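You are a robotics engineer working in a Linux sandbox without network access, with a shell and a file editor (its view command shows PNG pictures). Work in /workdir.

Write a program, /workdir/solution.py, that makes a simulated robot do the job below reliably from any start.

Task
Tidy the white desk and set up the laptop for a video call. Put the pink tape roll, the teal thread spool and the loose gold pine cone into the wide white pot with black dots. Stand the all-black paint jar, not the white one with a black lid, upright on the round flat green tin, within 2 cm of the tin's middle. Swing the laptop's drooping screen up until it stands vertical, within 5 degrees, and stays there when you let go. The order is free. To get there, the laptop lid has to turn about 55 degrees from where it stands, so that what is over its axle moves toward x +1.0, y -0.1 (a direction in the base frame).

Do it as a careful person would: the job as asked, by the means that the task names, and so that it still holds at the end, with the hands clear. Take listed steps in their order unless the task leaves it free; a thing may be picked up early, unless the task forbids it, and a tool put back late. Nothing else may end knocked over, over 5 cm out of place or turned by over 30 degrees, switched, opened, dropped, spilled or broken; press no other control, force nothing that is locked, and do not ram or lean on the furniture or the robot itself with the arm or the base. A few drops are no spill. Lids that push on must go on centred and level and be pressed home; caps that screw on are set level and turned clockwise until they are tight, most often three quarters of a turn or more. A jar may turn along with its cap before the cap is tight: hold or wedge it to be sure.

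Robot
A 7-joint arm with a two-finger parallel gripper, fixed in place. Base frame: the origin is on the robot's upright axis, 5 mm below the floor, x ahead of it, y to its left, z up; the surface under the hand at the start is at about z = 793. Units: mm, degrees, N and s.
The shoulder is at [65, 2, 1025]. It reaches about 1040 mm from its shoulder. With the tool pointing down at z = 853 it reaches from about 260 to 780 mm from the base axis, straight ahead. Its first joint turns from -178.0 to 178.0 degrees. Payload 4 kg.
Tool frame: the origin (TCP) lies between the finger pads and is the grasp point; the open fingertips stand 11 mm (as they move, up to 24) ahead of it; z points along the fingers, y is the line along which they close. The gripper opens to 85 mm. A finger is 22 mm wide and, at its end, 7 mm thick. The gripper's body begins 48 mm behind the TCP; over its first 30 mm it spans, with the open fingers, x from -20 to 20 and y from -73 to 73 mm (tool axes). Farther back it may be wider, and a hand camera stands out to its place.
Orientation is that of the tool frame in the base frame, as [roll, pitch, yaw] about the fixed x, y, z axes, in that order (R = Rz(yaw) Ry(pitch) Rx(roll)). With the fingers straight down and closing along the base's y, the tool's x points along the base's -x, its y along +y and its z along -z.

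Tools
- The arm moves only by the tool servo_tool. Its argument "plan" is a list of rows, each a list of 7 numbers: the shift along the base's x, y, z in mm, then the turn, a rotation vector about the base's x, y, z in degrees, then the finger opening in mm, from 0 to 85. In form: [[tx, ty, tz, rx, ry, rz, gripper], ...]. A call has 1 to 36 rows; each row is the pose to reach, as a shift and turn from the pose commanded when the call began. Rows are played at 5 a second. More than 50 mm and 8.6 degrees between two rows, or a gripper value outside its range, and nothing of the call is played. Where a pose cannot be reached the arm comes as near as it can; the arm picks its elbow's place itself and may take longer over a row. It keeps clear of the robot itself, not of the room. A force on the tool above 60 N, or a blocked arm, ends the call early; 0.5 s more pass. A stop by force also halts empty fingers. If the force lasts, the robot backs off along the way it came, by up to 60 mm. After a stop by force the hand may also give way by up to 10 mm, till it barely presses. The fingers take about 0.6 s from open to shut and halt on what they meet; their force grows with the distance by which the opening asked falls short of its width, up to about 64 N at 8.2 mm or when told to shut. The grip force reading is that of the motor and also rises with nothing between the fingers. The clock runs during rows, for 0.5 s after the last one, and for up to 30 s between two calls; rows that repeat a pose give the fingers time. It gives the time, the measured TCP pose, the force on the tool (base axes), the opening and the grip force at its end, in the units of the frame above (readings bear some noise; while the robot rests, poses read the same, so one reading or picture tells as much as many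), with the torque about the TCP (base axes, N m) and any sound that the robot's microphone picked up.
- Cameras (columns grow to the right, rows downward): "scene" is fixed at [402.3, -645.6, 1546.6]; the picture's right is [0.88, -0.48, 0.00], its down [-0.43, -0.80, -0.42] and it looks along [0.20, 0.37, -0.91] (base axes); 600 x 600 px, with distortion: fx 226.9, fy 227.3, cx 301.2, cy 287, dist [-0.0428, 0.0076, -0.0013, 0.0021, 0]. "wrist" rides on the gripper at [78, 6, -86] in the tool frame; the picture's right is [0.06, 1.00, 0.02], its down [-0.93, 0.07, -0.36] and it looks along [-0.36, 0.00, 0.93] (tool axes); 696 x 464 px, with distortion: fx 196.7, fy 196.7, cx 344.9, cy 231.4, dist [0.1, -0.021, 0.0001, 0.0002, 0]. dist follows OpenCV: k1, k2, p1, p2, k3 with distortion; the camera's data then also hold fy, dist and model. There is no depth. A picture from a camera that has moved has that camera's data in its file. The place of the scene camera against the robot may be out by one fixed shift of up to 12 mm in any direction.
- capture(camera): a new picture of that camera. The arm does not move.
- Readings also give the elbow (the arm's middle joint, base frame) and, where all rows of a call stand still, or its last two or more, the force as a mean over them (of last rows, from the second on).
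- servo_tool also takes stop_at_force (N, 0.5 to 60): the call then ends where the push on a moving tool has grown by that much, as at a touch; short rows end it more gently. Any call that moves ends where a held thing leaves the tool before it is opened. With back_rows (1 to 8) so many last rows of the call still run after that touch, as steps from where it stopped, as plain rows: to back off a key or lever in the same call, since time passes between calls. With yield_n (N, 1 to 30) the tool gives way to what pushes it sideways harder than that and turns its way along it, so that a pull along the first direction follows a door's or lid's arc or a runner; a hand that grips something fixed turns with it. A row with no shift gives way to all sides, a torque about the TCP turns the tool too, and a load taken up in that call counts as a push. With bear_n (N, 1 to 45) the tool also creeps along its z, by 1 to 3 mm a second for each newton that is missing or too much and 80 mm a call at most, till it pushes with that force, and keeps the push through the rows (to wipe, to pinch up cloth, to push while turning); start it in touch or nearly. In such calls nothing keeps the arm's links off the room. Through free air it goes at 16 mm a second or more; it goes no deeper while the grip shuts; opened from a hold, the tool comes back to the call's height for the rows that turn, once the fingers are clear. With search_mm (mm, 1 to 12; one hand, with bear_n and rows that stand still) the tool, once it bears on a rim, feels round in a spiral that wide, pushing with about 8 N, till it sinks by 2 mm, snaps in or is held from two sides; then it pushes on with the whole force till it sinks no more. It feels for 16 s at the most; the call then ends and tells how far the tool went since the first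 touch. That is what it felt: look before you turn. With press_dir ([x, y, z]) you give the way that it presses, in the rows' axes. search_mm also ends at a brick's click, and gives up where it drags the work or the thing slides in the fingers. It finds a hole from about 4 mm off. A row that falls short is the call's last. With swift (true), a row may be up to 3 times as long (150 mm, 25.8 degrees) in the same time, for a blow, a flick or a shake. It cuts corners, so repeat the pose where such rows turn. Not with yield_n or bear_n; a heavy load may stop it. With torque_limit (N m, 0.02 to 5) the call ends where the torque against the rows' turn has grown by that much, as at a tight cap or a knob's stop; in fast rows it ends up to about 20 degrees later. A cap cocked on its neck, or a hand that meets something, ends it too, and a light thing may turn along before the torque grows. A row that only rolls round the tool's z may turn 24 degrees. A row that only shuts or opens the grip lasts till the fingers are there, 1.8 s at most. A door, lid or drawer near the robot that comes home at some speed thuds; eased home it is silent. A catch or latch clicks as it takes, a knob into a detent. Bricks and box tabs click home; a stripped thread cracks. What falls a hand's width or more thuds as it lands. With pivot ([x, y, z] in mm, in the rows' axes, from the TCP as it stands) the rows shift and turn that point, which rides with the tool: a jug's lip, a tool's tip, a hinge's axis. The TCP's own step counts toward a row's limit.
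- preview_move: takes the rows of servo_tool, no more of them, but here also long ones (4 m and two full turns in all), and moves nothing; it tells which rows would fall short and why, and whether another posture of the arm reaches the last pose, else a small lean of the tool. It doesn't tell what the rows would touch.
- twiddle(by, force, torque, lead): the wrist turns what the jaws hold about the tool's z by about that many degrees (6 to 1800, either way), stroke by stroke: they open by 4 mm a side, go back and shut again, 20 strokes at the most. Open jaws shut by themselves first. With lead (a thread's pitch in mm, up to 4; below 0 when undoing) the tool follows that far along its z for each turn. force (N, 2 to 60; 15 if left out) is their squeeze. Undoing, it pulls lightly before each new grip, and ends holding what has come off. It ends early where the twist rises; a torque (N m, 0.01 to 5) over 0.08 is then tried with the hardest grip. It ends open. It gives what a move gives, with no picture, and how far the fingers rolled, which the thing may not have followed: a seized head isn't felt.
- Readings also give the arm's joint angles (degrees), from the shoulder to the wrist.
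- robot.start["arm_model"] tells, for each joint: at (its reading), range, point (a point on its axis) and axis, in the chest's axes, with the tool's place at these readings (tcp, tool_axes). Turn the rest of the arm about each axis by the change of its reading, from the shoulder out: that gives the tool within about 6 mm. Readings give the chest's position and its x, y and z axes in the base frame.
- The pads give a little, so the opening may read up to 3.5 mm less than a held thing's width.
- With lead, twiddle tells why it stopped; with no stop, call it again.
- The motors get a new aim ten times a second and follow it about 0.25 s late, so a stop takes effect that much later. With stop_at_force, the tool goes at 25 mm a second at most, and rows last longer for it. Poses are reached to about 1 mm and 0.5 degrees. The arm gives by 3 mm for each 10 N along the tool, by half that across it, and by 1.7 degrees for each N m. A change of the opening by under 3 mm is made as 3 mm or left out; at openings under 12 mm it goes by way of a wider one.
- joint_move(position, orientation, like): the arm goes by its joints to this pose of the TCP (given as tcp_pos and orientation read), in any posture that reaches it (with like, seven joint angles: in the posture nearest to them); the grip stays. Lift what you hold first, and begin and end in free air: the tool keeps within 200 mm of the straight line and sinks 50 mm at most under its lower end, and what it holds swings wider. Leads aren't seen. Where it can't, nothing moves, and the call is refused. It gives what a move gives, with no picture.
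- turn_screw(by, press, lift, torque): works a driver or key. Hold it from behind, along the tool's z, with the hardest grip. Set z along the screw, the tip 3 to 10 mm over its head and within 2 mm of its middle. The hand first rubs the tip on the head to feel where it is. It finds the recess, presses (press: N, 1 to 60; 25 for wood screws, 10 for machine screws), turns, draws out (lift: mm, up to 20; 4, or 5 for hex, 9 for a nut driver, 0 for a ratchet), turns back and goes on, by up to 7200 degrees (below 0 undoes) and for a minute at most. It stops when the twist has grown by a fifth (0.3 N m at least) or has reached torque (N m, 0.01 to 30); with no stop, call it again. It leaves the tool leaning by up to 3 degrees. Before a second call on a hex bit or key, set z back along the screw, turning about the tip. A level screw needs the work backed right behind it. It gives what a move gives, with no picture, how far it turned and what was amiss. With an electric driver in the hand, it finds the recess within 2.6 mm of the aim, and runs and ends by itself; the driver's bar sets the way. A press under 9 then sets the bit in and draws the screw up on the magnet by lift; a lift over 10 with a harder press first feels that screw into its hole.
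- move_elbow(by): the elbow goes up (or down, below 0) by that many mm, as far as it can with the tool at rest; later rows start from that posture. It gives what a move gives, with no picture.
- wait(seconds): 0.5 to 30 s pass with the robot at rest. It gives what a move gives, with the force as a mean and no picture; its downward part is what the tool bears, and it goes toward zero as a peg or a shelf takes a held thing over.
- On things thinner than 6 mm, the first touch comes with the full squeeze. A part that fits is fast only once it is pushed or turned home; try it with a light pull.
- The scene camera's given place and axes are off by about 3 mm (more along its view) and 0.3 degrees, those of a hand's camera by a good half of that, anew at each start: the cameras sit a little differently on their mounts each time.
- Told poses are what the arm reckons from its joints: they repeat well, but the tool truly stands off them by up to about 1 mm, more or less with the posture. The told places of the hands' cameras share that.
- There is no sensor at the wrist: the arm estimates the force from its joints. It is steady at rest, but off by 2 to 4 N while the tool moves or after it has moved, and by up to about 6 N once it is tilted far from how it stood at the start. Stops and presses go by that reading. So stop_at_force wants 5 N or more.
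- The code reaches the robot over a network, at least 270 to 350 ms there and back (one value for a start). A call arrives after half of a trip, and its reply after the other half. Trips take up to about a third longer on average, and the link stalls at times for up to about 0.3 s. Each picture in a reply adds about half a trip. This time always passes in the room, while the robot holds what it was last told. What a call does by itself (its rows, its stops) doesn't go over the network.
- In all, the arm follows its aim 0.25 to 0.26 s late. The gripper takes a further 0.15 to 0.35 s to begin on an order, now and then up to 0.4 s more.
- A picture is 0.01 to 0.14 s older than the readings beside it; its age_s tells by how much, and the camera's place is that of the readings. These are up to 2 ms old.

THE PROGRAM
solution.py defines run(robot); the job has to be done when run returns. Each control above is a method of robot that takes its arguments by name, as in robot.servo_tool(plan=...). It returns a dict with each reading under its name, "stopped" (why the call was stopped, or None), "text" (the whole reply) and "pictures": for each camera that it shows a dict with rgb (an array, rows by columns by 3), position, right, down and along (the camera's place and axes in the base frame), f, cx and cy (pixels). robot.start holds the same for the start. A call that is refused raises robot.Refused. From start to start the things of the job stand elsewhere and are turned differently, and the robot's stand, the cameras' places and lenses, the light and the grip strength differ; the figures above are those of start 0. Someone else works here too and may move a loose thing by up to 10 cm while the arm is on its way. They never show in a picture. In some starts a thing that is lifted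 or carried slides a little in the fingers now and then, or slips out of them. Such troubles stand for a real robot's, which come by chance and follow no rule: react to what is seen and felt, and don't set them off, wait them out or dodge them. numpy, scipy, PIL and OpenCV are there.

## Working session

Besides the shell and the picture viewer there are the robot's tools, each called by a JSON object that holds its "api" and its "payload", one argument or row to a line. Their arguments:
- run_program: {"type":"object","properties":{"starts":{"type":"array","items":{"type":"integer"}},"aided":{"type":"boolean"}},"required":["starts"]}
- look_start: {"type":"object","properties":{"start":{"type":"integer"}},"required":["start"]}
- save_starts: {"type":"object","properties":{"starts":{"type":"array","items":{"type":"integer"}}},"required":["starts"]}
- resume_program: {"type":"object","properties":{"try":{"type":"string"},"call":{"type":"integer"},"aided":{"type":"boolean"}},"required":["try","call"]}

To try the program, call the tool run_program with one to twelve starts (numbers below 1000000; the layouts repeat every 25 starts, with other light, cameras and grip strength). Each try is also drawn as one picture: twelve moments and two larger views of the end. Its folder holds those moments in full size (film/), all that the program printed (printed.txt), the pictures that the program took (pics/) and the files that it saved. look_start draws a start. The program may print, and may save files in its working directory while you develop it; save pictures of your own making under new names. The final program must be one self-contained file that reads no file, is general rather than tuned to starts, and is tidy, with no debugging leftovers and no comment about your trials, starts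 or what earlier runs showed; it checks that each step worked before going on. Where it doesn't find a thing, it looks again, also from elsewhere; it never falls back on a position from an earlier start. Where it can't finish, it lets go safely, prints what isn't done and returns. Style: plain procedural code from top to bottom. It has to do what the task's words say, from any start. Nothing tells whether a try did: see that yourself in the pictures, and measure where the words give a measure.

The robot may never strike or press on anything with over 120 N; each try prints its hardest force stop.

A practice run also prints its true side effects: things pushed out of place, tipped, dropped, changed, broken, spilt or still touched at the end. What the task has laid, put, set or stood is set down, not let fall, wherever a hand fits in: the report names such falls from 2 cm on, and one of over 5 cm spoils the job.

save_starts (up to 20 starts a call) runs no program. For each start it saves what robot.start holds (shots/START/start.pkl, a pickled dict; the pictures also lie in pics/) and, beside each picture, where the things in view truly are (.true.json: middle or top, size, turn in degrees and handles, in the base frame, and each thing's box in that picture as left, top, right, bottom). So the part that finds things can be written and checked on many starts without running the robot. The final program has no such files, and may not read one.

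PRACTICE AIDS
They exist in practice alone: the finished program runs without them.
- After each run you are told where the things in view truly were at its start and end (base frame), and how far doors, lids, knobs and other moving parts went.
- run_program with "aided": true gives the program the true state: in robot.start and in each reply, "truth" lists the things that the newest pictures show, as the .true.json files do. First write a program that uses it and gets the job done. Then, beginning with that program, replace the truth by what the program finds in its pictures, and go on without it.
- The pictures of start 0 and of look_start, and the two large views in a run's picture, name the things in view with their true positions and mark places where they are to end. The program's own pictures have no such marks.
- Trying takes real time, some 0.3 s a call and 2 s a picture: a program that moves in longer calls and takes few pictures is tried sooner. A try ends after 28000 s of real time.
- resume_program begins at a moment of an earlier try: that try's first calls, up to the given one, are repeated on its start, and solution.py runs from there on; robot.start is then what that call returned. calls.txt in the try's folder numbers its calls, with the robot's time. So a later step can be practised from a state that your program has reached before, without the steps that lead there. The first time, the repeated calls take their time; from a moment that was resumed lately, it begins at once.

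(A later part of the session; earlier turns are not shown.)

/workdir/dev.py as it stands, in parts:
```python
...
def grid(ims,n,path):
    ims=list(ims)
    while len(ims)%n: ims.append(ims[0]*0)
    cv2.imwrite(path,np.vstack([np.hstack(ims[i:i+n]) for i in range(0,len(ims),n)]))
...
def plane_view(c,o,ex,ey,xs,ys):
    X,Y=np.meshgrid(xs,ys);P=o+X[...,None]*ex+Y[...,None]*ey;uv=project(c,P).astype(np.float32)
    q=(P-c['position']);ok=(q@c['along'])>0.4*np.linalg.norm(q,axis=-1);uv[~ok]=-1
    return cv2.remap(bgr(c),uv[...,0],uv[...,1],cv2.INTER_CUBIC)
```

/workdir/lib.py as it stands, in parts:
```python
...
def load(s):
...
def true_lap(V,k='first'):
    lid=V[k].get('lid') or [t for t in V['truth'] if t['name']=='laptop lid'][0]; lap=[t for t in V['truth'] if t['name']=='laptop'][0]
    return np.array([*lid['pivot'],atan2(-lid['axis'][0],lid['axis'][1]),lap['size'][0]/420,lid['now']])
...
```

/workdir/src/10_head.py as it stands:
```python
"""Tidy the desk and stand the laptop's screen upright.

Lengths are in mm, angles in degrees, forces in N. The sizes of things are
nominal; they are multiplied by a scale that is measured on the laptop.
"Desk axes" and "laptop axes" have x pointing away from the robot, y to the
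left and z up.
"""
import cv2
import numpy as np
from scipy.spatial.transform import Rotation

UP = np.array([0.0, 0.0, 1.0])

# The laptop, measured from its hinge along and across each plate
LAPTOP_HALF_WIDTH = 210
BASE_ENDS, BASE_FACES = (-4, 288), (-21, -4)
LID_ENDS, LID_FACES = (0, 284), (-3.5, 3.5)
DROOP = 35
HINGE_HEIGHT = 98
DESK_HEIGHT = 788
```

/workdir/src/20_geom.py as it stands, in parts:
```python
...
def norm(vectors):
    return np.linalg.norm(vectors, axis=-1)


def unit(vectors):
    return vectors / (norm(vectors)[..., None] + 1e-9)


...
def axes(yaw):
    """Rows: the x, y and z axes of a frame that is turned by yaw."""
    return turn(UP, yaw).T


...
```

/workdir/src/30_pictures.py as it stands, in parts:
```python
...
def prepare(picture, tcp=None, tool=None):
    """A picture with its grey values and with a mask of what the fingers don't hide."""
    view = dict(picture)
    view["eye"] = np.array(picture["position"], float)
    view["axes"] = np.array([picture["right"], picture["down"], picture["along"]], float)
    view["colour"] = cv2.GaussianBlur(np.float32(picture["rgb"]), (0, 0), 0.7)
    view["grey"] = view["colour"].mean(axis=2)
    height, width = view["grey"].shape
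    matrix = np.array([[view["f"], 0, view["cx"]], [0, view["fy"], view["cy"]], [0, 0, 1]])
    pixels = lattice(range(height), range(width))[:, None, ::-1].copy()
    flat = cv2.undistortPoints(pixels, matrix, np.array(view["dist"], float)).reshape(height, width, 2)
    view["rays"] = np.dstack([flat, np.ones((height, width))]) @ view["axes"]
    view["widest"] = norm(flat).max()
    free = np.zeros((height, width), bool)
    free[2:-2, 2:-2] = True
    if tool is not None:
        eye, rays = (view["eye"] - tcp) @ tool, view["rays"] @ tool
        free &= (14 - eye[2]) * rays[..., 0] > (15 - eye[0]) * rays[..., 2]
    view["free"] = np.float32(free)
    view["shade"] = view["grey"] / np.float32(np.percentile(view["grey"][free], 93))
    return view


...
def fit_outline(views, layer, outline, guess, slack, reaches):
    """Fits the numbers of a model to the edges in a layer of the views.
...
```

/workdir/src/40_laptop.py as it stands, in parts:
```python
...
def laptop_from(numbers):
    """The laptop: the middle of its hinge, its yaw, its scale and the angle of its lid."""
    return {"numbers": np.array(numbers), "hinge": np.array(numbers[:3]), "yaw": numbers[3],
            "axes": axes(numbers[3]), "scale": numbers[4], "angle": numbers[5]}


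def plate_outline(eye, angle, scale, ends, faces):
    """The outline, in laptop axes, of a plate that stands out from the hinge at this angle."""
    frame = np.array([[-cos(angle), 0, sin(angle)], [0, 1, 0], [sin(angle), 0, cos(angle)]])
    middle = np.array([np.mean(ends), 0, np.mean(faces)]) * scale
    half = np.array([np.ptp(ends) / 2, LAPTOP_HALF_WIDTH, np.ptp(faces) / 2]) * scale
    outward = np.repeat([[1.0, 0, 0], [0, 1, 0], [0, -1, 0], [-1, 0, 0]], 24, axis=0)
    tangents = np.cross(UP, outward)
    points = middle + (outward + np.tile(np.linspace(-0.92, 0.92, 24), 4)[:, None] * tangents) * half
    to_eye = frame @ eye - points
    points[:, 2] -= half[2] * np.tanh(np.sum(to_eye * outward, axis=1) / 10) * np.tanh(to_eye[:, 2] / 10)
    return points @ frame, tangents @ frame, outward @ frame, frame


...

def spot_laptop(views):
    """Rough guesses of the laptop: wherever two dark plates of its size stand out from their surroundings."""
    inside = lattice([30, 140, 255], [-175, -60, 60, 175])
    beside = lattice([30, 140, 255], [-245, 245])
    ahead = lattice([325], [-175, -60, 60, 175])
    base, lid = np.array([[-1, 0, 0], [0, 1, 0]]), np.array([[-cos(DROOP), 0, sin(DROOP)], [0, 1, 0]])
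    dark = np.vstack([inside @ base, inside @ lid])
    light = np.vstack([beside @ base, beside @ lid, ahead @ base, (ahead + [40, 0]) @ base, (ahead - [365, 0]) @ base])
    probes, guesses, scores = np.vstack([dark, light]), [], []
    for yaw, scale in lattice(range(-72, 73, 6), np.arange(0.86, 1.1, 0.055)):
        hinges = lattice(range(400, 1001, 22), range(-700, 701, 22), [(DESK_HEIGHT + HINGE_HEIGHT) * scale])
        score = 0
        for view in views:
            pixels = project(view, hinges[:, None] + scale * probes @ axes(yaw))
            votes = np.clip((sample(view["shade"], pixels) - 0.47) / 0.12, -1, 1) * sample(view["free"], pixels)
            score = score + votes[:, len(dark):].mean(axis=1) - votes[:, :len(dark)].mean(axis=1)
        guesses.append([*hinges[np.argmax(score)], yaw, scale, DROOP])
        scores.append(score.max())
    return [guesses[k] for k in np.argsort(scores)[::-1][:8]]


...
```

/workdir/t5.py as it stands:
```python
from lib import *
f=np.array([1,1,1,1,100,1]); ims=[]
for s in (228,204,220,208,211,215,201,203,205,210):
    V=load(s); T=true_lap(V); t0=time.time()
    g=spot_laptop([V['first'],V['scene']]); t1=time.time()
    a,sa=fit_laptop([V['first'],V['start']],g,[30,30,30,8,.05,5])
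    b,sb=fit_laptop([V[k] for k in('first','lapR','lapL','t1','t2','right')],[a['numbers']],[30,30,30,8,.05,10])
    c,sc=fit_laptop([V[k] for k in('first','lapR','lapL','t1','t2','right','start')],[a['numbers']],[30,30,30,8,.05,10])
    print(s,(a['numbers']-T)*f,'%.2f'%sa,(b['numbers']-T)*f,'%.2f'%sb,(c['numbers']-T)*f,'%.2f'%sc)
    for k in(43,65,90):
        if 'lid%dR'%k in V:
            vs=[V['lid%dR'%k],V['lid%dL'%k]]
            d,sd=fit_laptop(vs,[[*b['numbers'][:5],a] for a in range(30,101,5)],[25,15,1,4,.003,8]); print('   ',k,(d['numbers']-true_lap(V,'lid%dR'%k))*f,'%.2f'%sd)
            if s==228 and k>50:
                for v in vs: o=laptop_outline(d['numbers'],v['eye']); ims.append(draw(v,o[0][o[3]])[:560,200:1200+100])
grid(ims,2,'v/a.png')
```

View /workdir/v/a.png

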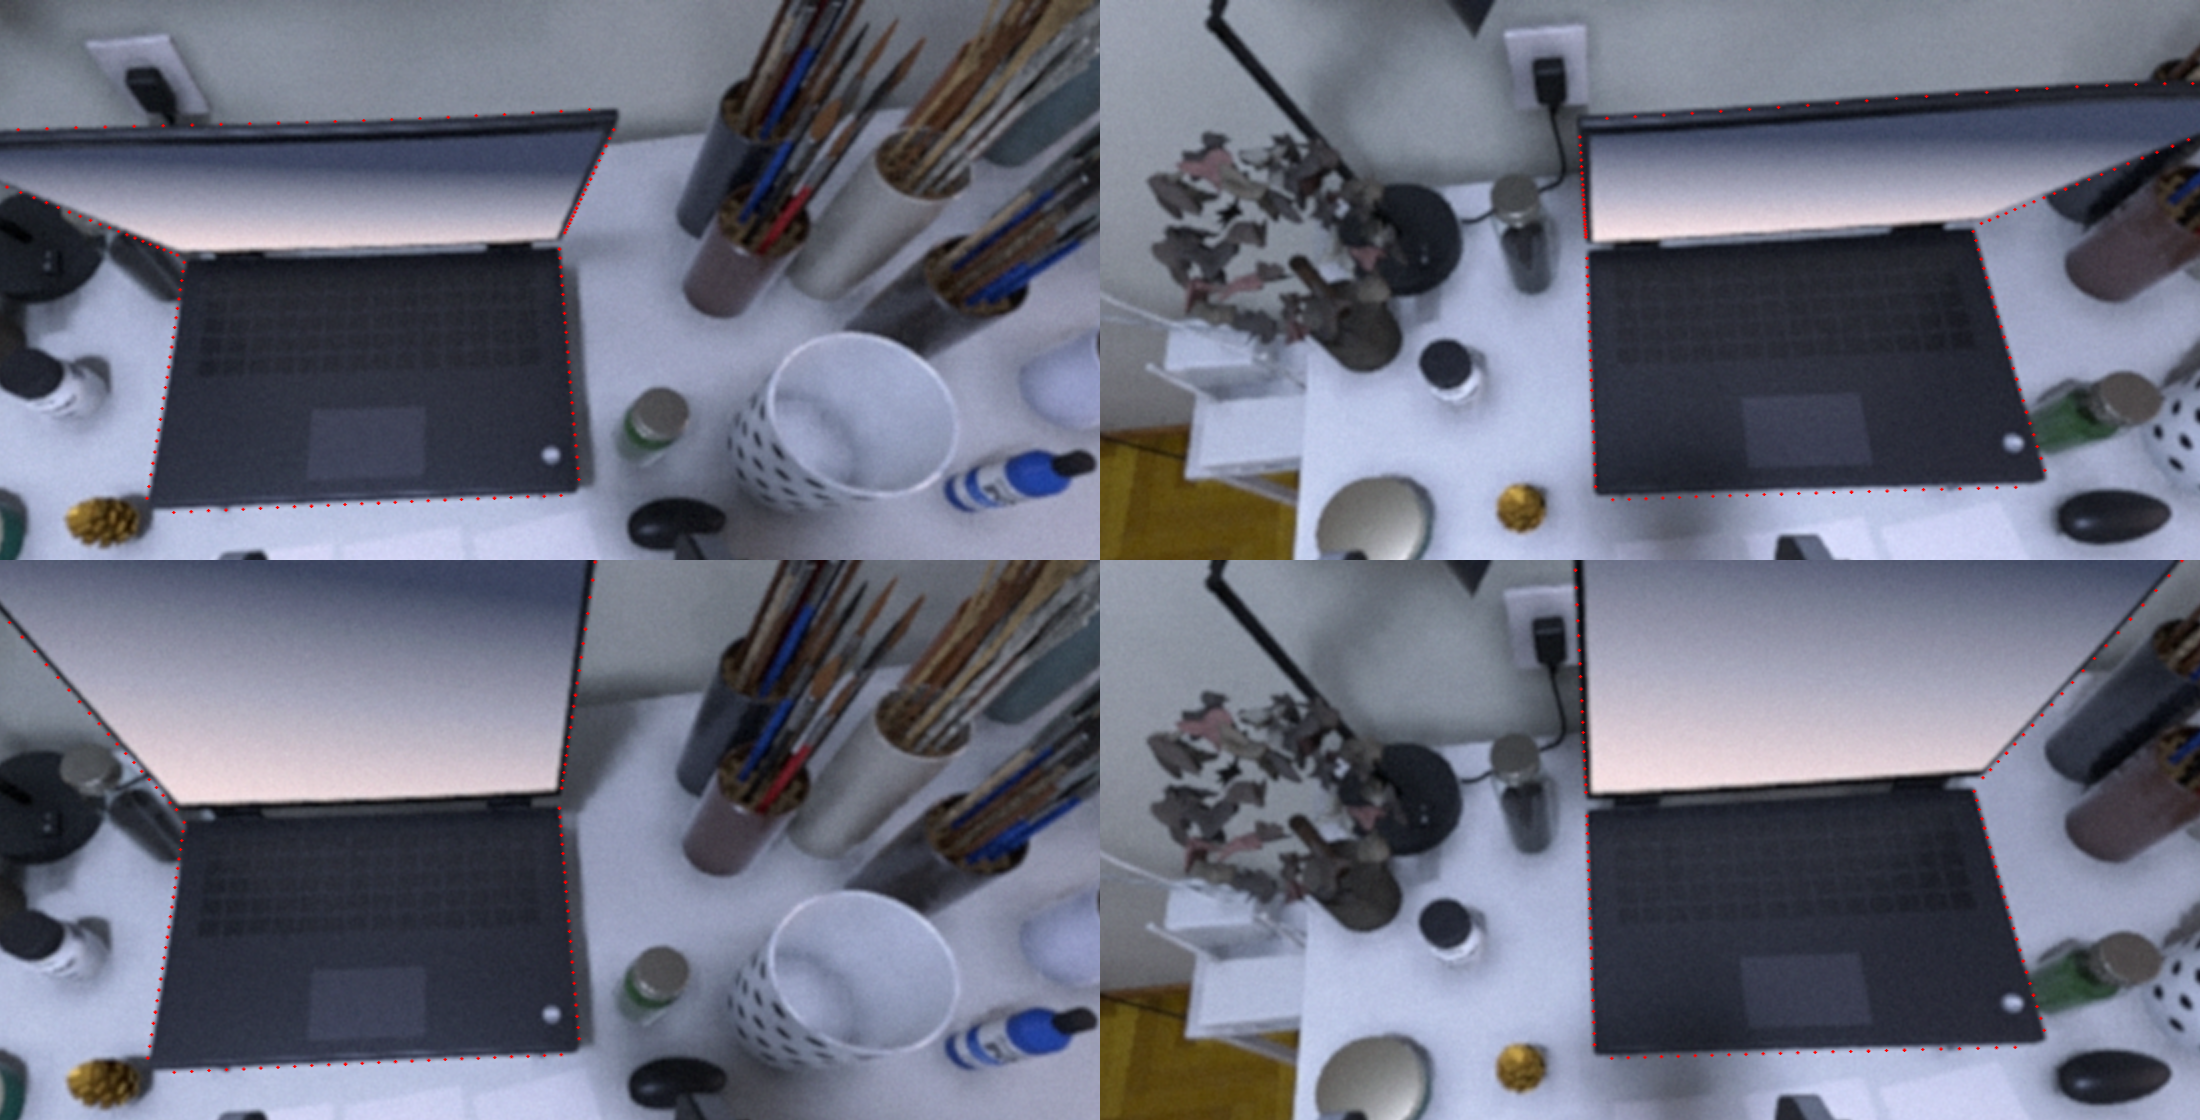

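```bash
cd /workdir && python3 - <<'E'
p='/workdir/src/40_laptop.py'; s=open(p).read()
a=s.index('def plate_outline'); b=s.index('def spot_laptop')
s=s[:a]+'''def plate_outline(eye, angle, scale, plate):
    """The outline, in laptop axes, of a plate that stands out from the hinge at this angle.

    The sides come in the order: far from the hinge, left, right, at the hinge."""
    near, far, half_width, under, over = np.multiply(plate, scale)
    frame = np.array([[-cos(angle), 0, sin(angle)], [0, 1, 0], [sin(angle), 0, cos(angle)]])
    outward = np.repeat([[1.0, 0, 0], [0, 1, 0], [0, -1, 0], [-1, 0, 0]], 24, axis=0)
    tangents = np.cross(UP, outward)
    points = (outward + np.tile(np.linspace(-0.92, 0.92, 24), 4)[:, None] * tangents)
    points = points * [(far - near) / 2, half_width, 0] + [(near + far) / 2, 0, (under + over) / 2]
    to_eye = frame @ eye - points
    points[:, 2] -= (over - under) / 2 * np.tanh(np.sum(to_eye * outward, axis=1) / 10) * np.tanh(to_eye[:, 2] / 10)
    return points @ frame, tangents @ frame, outward @ frame, frame


def laptop_outline(numbers, eye):
    """The outlines of base, lid and lit screen, without the parts where base and lid overlap."""
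    laptop = laptop_from(numbers)
    scale, eye = laptop["scale"], laptop["axes"] @ (eye - laptop["hinge"])
    base = plate_outline(eye, 0, scale, BASE)
    lid = plate_outline(eye, laptop["angle"], scale, LID)
    screen = plate_outline(eye, laptop["angle"], scale, SCREEN)
    shows = []
    for points, frame in ((base[0], lid[3]), (lid[0], base[3])):
        start, rays = frame @ eye, (points - eye) @ frame.T
        travel = -start[2] / (rays[:, 2] + 1e-9)
        hit = (start + rays * travel[:, None]) / scale
        shows.append((travel < 0) | (hit[:, 0] < -10) | (hit[:, 0] > LID[1] + 12) | (np.abs(hit[:, 1]) > LID[2] + 6))
    behind = (lid[3] @ eye)[2]
    shows[0][72:] = False
    shows[1][72:] = behind > 100
    shows.append((behind < -80) & (np.arange(96) >= 24))
    points, tangents = (np.vstack([base[k], lid[k], screen[k]]) @ laptop["axes"] for k in (0, 1))
    outward = np.vstack([base[2], lid[2], -screen[2]]) @ laptop["axes"]
    return points + laptop["hinge"], tangents, outward, np.concatenate(shows)


'''+s[b:]
open(p,'w').write(s)
p='/workdir/src/10_head.py'; s=open(p).read()
a=s.index('# The laptop'); b=s.index('DROOP')
s=s[:a]+'''# The laptop's plates, from its hinge: near end, far end, half width, lower face, upper face
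BASE = (0, 284, 208, -19, -5)
LID = (0, 284, 208, -3.5, 3.5)
SCREEN = (12, 275, 202, -3.5, -3.5)
'''+s[b:]
open(p,'w').write(s)
E
cat > t6.py <<'E'
import lib
from lib import *
f=np.array([1,1,1,1,100,1])
data=[]
for s in (228,204,220,208,211,215,201,203,205,210):
    V=load(s); 
    pot=[t for t in V['truth'] if t['name']=='polka dot pot'][0]
    vs=[]
    for k in V:
        if k in('truth','scene'): continue
        T=true_lap(V,k); v=V[k]; v['T']=T; del v['rays'],v['colour']; vs.append(v)
    def outl(n,eye):
        lib.BASE=(0,n[0],n[1],n[2],n[3]); lib.LID=(n[4],n[5],n[6],n[7],n[8]); lib.SCREEN=(n[9],275,n[10],n[11],n[11])
        v=[v for v in vs if v['eye'] is eye][0]
        P,t,o,sh=lib.laptop_outline(v['T'],eye)
        A=v['axes']; P=eye+((P-eye)@A.T@Rotation.from_rotvec(n[12:15],degrees=True).as_matrix()+n[15:18])@A
        return P,t,o,sh
    n,q=fit_outline(vs,'shade',outl,[284,208,-19,-5,0,284,208,-3.5,3.5,12,202,-3.5,0,0,0,0,0,0],[5]*12+[.17]*3+[1.5]*3,(6,4,3,2,2))
    print(s,n,'%.2f'%q)
E
python3 t6.py
```

```text
228 [286.4 209.9 -17.2  -7.5  -1.5 284.5 209.5  -1.8   4.8  17.1 203.2  -2.   -0.1  -0.2   0.1  -2.   -0.2  -1. ] 0.79
204 [288.4 208.5 -17.5  -4.9   4.7 283.9 208.4  -3.7   3.9  12.  202.   -3.5   0.1  -0.1  -0.1  -0.9   0.2  -0.6] 0.92
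220 [286.9 209.8 -19.4 -10.4  -2.2 283.8 210.3  -2.2   2.   12.  202.   -3.5  -0.    0.    0.    1.   -0.2   0.7] 0.87
208 [285.5 209.6 -18.9  -6.7   0.3 282.6 209.2  -1.1   5.4  12.  202.   -3.5  -0.1   0.1   0.   -1.3  -0.1   1.3] 0.89
211 [287.5 208.7 -20.   -6.8   4.2 283.8 207.9  -3.2   3.2  12.  202.   -3.5  -0.1   0.2  -0.2  -1.2  -0.3   1.5] 0.92
215 [287.3 208.9 -18.8  -5.5   2.9 283.4 208.8  -2.7   4.3  12.  202.   -3.5  -0.1   0.1   0.1  -1.5  -0.8   0. ] 0.93
201 [287.8 207.9 -21.4  -5.6   0.9 284.2 209.   -3.6   1.6  12.  202.   -3.5  -0.1   0.2  -0.   -2.   -0.4   1.4] 0.84
203 [287.4 208.4 -22.9  -8.5  -0.  283.8 207.6  -4.3   2.3  12.  202.   -3.5   0.1   0.1  -0.   -0.7   0.4   2.9] 0.81
205 [287.1 209.5 -19.5  -7.1  -0.  284.2 207.9  -3.    4.6  12.  202.   -3.5  -0.1   0.2  -0.1  -1.4   1.1  -0.1] 0.81
210 [288.4 209.  -18.5  -6.1   2.2 283.8 209.   -3.7   3.4  12.  202.   -3.5  -0.1   0.1   0.1  -0.3  -0.1  -0.9] 0.87
```

```bash
cd /workdir && python3 - <<'E'
p='/workdir/src/10_head.py'; s=open(p).read()
s=s.replace('(0, 284, 208, -19, -5)','(0, 287, 209, -19.5, -6.5)').replace('(0, 284, 208, -3.5, 3.5)','(1, 284, 209, -3, 3.5)').replace('(12, 275, 202, -3.5, -3.5)','(17, 275, 202.7, -2.5, -2.5)')
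open(p,'w').write(s)
p='/workdir/src/30_pictures.py'; s=open(p).read()
s=s.replace('''    view = dict(picture)
''','''    view = dict(picture, cx=picture["cx"] - 0.5, cy=picture["cy"] - 0.5)
''')
open(p,'w').write(s)
E
python3 t5.py | cut -c1-150; cat > t6.py <<'E'
from lib import *
ims=[]
for s in (201,205,203,210,211):
    V=load(s); o=true_lap(V)
    for n in('paper tape roll','thread spool','pine cone','chalk paint pot','wax tin'):
        t=min([t for t in V['truth'] if t['name']==n],key=lambda t:norm(axes(o[3])@(t['centre']-o[:3])-[-400,400,-70]))
        for k in('t1','t2'):
            v=V[k]; c=np.array(t['centre']); d=unit(c-v['eye']); ex=unit(np.cross(d,[1,0,0])); ey=np.cross(d,ex); w=80 if n=='wax tin' else 60
            im=dev.plane_view(v,c,ex,ey,np.linspace(-w,w,170),np.linspace(-w,w,170)); white=np.median(v['colour'][(v['shade']>.75)&(v['free']>0)],axis=0)
            ims.append(np.uint8(np.clip(im/white[::-1]*210,0,255)))
grid(ims,10,'v/a.png')
E
python3 t6.py
```

```text
228 [-23.5 -31.2  44.    0.1  -7.8  -0.4] 0.85 [ 2.2  0.7  0.1 -0.  -0.1 -0. ] 0.80 [ 2.1  0.7  0.2 -0.  -0.1 -0. ] 0.75
    43 [ 2.5  2.6  0.5  0.4  0.  -0.4] 0.67
    65 [-0.5  0.3  0.6  0.4  0.2  0.2] 0.75
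    90 [0.6 0.3 0.4 0.2 0.4 0.1] 0.92
204 [-4.6 -3.1 -0.2 -0.5  0.   0.4] 0.93 [-5.4 -2.   2.  -0.4 -0.5  0.2] 0.92 [-5.4 -2.   2.  -0.4 -0.5  0.2] 0.92
    43 [-6.3 -2.5  2.3 -0.3 -0.4  0.3] 0.92
220 [ 0.8 -0.7 -1.5  0.2 -0.   0.2] 0.98 [ 1.2 -1.2 -2.8  0.2  0.3  0. ] 0.87 [ 1.1 -1.1 -2.4  0.2  0.3 -0. ] 0.89
    43 [ 1.6 -1.4 -3.4  0.2  0.3  0.1] 0.95
208 [-6.5  4.2 10.3  0.1 -1.9 -0.1] 0.95 [ 2.9  1.6 -0.7  0.1  0.2  0.1] 0.93 [ 2.9  1.6 -0.7  0.1  0.2  0.1] 0.89
    43 [ 3.4  1.1 -0.6  0.   0.2  0.1] 0.94
211 [ 4.1 -0.1 -9.7 -0.1  0.6  0.1] 0.90 [-1.4  1.9 -1.3 -0.4 -0.4  0.3] 0.88 [-1.4  2.1 -1.5 -0.3 -0.4  0.3] 0.87
    43 [-0.   1.8 -1.3 -0.3 -0.3  0.2] 0.90
215 [ 5.8  0.5 -6.6 -0.1  1.1  0.1] 0.92 [ 0.3  1.5  0.8  0.  -0.1  0.2] 0.94 [ 0.3  1.5  0.8  0.  -0.1  0.2] 0.92
    43 [ 0.4  1.3  0.9  0.2 -0.   0.1] 0.95
201 [-11.4   8.9  12.4  -0.3  -2.9   0.1] 0.91 [-1.4  2.1 -0.3 -0.3 -0.4  0.1] 0.91 [-1.7  2.1 -0.2 -0.3 -0.4  0.1] 0.83
203 [-7.4 -7.2  3.3 -0.3 -1.9  1.5] 0.70 [-1.7 -0.5 -5.3 -0.2 -0.2  0.2] 0.73 [-1.7 -0.5 -5.3 -0.2 -0.2  0.2] 0.72
205 [-14.3   6.2  11.6  -0.1  -3.   -0. ] 0.74 [-1.1  2.  -0.1 -0.   0.1  0. ] 0.79 [-1.   2.  -0.1 -0.   0.1  0. ] 0.75
210 [ 3.4 -1.5 -4.3 -0.   1.1  0.2] 0.92 [-0.8  0.5  1.8 -0.   0.  -0. ] 0.84 [-0.8  0.5  1.7 -0.   0.   0. ] 0.85
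```

View /workdir/v/a.png

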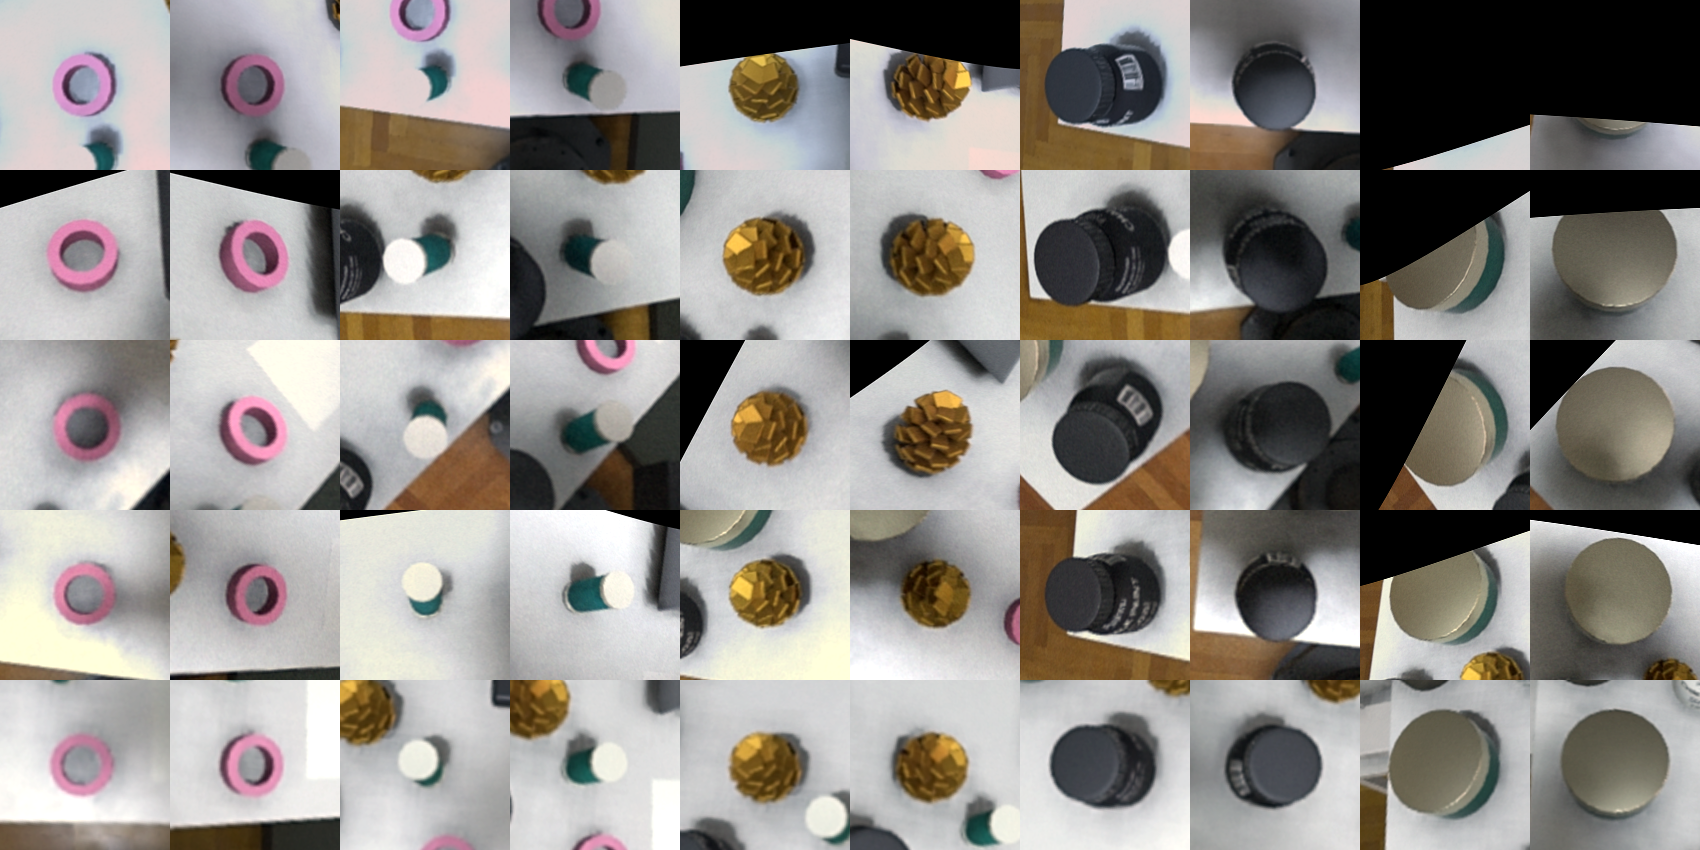

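```bash
cd /workdir && ls && for f in src/*; do echo "#### $f"; cat $f; done
```

```text
base.py
cam.py
dev.py
e22.py
e23.py
e24.py
e25.py
exp_lever.py
kin.py
lib.py
mont.py
pics
runs
shots
solution.py
src
start0
summ.py
summ2.py
t1.py
t2.py
t3.py
t4.py
t5.py
t6.py
v
#### src/10_head.py
"""Tidy the desk and stand the laptop's screen upright.

Lengths are in mm, angles in degrees, forces in N. The sizes of things are
nominal; they are multiplied by a scale that is measured on the laptop.
"Desk axes" and "laptop axes" have x pointing away from the robot, y to the
left and z up.
"""
import cv2
import numpy as np
from scipy.spatial.transform import Rotation

UP = np.array([0.0, 0.0, 1.0])

# The laptop's plates, from its hinge: near end, far end, half width, lower face, upper face
BASE = (0, 287, 209, -19.5, -6.5)
LID = (1, 284, 209, -3, 3.5)
SCREEN = (17, 275, 202.7, -2.5, -2.5)
DROOP = 35
HINGE_HEIGHT = 98
DESK_HEIGHT = 788

#### src/20_geom.py

# ---------------------------------------------------------------- geometry

def sin(angle):
    return np.sin(np.radians(angle))


def cos(angle):
    return np.cos(np.radians(angle))


def asin(value):
    return np.degrees(np.arcsin(np.clip(value, -1, 1)))


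def acos(value):
    return 90 - asin(value)


def atan2(y, x):
    return np.degrees(np.arctan2(y, x))


def norm(vectors):
    return np.linalg.norm(vectors, axis=-1)


def unit(vectors):
    return vectors / (norm(vectors)[..., None] + 1e-9)


def wrap(angle):
    return (angle + 180) % 360 - 180


def level(angle):
    """The level unit vector(s) that point this way."""
    return np.stack([cos(angle), sin(angle), 0 * cos(angle)], axis=-1)


def turn(axis, angle):
    return Rotation.from_rotvec(np.multiply(axis, angle), degrees=True).as_matrix()


def axes(yaw):
    """Rows: the x, y and z axes of a frame that is turned by yaw."""
    return turn(UP, yaw).T


def lattice(*ranges):
    """All combinations of the values, one to a row."""
    return np.stack(np.meshgrid(*ranges, indexing="ij"), axis=-1).reshape(-1, len(ranges)).astype(float)

#### src/30_pictures.py

# ---------------------------------------------------------------- pictures

def prepare(picture, tcp=None, tool=None):
    """A picture with its grey values and with a mask of what the fingers don't hide."""
    view = dict(picture, cx=picture["cx"] - 0.5, cy=picture["cy"] - 0.5)
    view["eye"] = np.array(picture["position"], float)
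    view["axes"] = np.array([picture["right"], picture["down"], picture["along"]], float)
    view["colour"] = cv2.GaussianBlur(np.float32(picture["rgb"]), (0, 0), 0.7)
    view["grey"] = view["colour"].mean(axis=2)
    height, width = view["grey"].shape
    matrix = np.array([[view["f"], 0, view["cx"]], [0, view["fy"], view["cy"]], [0, 0, 1]])
    pixels = lattice(range(height), range(width))[:, None, ::-1].copy()
    flat = cv2.undistortPoints(pixels, matrix, np.array(view["dist"], float)).reshape(height, width, 2)
    view["rays"] = np.dstack([flat, np.ones((height, width))]) @ view["axes"]
    view["widest"] = norm(flat).max()
    free = np.zeros((height, width), bool)
    free[2:-2, 2:-2] = True
    if tool is not None:
        eye, rays = (view["eye"] - tcp) @ tool, view["rays"] @ tool
        free &= (14 - eye[2]) * rays[..., 0] > (15 - eye[0]) * rays[..., 2]
    view["free"] = np.float32(free)
    view["shade"] = view["grey"] / np.float32(np.percentile(view["grey"][free], 93))
    return view


def project(view, points):
    """Pixels of points in the base frame; far outside the picture for those behind the lens."""
    local = (points - view["eye"]) @ view["axes"].T
    depth = np.maximum(local[..., 2], 1e-3)
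    x, y = local[..., 0] / depth, local[..., 1] / depth
    k1, k2, p1, p2, k3 = view["dist"]
    r2 = x * x + y * y
    gain = 1 + r2 * (k1 + r2 * (k2 + r2 * k3))
    u = view["f"] * (x * gain + 2 * p1 * x * y + p2 * (r2 + 2 * x * x)) + view["cx"]
    v = view["fy"] * (y * gain + 2 * p2 * x * y + p1 * (r2 + 2 * y * y)) + view["cy"]
    return np.where((r2 < view["widest"] ** 2)[..., None], np.stack([u, v], axis=-1), -999.0)


def sample(image, pixels):
    """The image's values at these pixels, zero outside it."""
    flat = np.float32(pixels).reshape(-1, 2)
    sheet = np.pad(flat, ((0, -len(flat) % 1000), (0, 0))).reshape(-1, 1000, 2)
    values = cv2.remap(image, sheet, None, cv2.INTER_LINEAR)
    return values.reshape(-1, *image.shape[2:])[:len(flat)].reshape(pixels.shape[:-1] + image.shape[2:])


def find_edges(view, image, points, tangents, outward, reach):
    """Looks across an outline for the place where the image rises outward (or changes, if in colour).

    Gives the pixels found, the outline's normals and a weight for each point."""
    pixels = project(view, points)
    along = unit(project(view, points + tangents) - pixels)
    normals = along[:, ::-1] * [1, -1]
    normals *= np.sign(np.sum(normals * (project(view, points + outward) - pixels), axis=1))[:, None]
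    steps = np.arange(-reach - 1.5, reach + 1.6, 0.5)
    lines = pixels[:, None] + steps[:, None] * normals[:, None]
    profile = sample(image, lines)
    slope = profile[:, 4:] - profile[:, :-4]
    slope = norm(slope) if slope.ndim == 3 else slope
    before, here, after, steps = slope[:, :-2], slope[:, 1:-1], slope[:, 2:], steps[3:-3]
    merit = np.where((here >= before) & (here > after), np.sqrt(np.maximum(here, 0)), 0)
    best = np.arange(len(points)), np.argmax(merit / (1 + (steps / reach) ** 2), axis=1)
    bend = np.minimum(before[best] + after[best] - 2 * here[best], -1e-6)
    offsets = steps[best[1]] + np.clip(0.25 * (before[best] - after[best]) / bend, -0.5, 0.5)
    weights = np.clip(merit[best] ** 2 / 0.08 - 0.15, 0, 1) * (sample(view["free"], lines).min(axis=1) > 0.5)
    return pixels + offsets[:, None] * normals, normals, weights


def fit_outline(views, layer, outline, guess, slack, reaches):
    """Fits the numbers of a model to the edges in a layer of the views.

    outline(numbers, eye) gives points, tangents, outward directions and which of them show.
    slack is how far each number is thought to be from the guess. Gives the numbers and the
    share of the visible outline that lies on an edge."""
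    guess, slack = np.array(guess, float), np.array(slack, float)
    shift = np.zeros(len(guess))
    for reach in reaches:
        found, weights, visible = [], [], 0
        for view in views:
            points, tangents, outward, shows = outline(guess + shift * slack, view["eye"])
            pixels, normals, weight = find_edges(view, view[layer], points, tangents, outward, reach)
            found.append((view, pixels, normals))
            weights = np.append(weights, weight * shows)
            visible += np.sum(shows * sample(view["free"], project(view, points)))
        misses = np.array([
            np.concatenate([np.sum((project(view, outline(guess + trial * slack, view["eye"])[0]) - pixels)
                                   * normals, axis=1) for view, pixels, normals in found])
            for trial in np.vstack([shift, shift + 1e-3 * np.eye(len(guess))])])
        slopes, step = (misses[1:] - misses[0]).T / 1e-3, np.zeros(len(guess))
        for _ in range(6):
            left = misses[0] + slopes @ step
            trust = 0.3 * weights / (1 + (left / max(0.35 * reach, 0.9)) ** 2) ** 2
            step = -np.linalg.solve(slopes.T * trust @ slopes + np.eye(len(guess)),
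                                    slopes.T * trust @ misses[0] + shift)
        shift += step
    return guess + shift * slack, np.sum((weights > 0.2) & (np.abs(left) < 1.3)) / max(visible, 10)

#### src/40_laptop.py

# ---------------------------------------------------------------- finding the laptop

def laptop_from(numbers):
    """The laptop: the middle of its hinge, its yaw, its scale and the angle of its lid."""
    return {"numbers": np.array(numbers), "hinge": np.array(numbers[:3]), "yaw": numbers[3],
            "axes": axes(numbers[3]), "scale": numbers[4], "angle": numbers[5]}


def plate_outline(eye, angle, scale, plate):
    """The outline, in laptop axes, of a plate that stands out from the hinge at this angle.

    The sides come in the order: far from the hinge, left, right, at the hinge."""
    near, far, half_width, under, over = np.multiply(plate, scale)
    frame = np.array([[-cos(angle), 0, sin(angle)], [0, 1, 0], [sin(angle), 0, cos(angle)]])
    outward = np.repeat([[1.0, 0, 0], [0, 1, 0], [0, -1, 0], [-1, 0, 0]], 24, axis=0)
    tangents = np.cross(UP, outward)
    points = (outward + np.tile(np.linspace(-0.92, 0.92, 24), 4)[:, None] * tangents)
    points = points * [(far - near) / 2, half_width, 0] + [(near + far) / 2, 0, (under + over) / 2]
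    to_eye = frame @ eye - points
    points[:, 2] -= (over - under) / 2 * np.tanh(np.sum(to_eye * outward, axis=1) / 10) * np.tanh(to_eye[:, 2] / 10)
    return points @ frame, tangents @ frame, outward @ frame, frame


def laptop_outline(numbers, eye):
    """The outlines of base, lid and lit screen, without the parts where base and lid overlap."""
    laptop = laptop_from(numbers)
    scale, eye = laptop["scale"], laptop["axes"] @ (eye - laptop["hinge"])
    base = plate_outline(eye, 0, scale, BASE)
    lid = plate_outline(eye, laptop["angle"], scale, LID)
    screen = plate_outline(eye, laptop["angle"], scale, SCREEN)
    shows = []
    for points, frame in ((base[0], lid[3]), (lid[0], base[3])):
        start, rays = frame @ eye, (points - eye) @ frame.T
        travel = -start[2] / (rays[:, 2] + 1e-9)
        hit = (start + rays * travel[:, None]) / scale
        shows.append((travel < 0) | (hit[:, 0] < -10) | (hit[:, 0] > LID[1] + 12) | (np.abs(hit[:, 1]) > LID[2] + 6))
    behind = (lid[3] @ eye)[2]
    shows[0][72:] = False
    shows[1][72:] = behind > 100
    shows.append((behind < -80) & (np.arange(96) >= 24))
    points, tangents = (np.vstack([base[k], lid[k], screen[k]]) @ laptop["axes"] for k in (0, 1))
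    outward = np.vstack([base[2], lid[2], -screen[2]]) @ laptop["axes"]
    return points + laptop["hinge"], tangents, outward, np.concatenate(shows)


def spot_laptop(views):
    """Rough guesses of the laptop: wherever two dark plates of its size stand out from their surroundings."""
    inside = lattice([30, 140, 255], [-175, -60, 60, 175])
    beside = lattice([30, 140, 255], [-245, 245])
    ahead = lattice([325], [-175, -60, 60, 175])
    base, lid = np.array([[-1, 0, 0], [0, 1, 0]]), np.array([[-cos(DROOP), 0, sin(DROOP)], [0, 1, 0]])
    dark = np.vstack([inside @ base, inside @ lid])
    light = np.vstack([beside @ base, beside @ lid, ahead @ base, (ahead + [40, 0]) @ base, (ahead - [365, 0]) @ base])
    probes, guesses, scores = np.vstack([dark, light]), [], []
    for yaw, scale in lattice(range(-72, 73, 6), np.arange(0.86, 1.1, 0.055)):
        hinges = lattice(range(400, 1001, 22), range(-700, 701, 22), [(DESK_HEIGHT + HINGE_HEIGHT) * scale])
        score = 0
        for view in views:
            pixels = project(view, hinges[:, None] + scale * probes @ axes(yaw))
            votes = np.clip((sample(view["shade"], pixels) - 0.47) / 0.12, -1, 1) * sample(view["free"], pixels)
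            score = score + votes[:, len(dark):].mean(axis=1) - votes[:, :len(dark)].mean(axis=1)
        guesses.append([*hinges[np.argmax(score)], yaw, scale, DROOP])
        scores.append(score.max())
    return [guesses[k] for k in np.argsort(scores)[::-1][:8]]


def fit_laptop(views, guesses, slack):
    """The best fit from these guesses, and the share of its outline that was seen."""
    fits = [fit_outline(views, "shade", laptop_outline, guess, slack, (12, 8, 5, 3, 2)) for guess in guesses]
    numbers, seen = max(fits, key=lambda fit: fit[1])
    return laptop_from(numbers), seen
```

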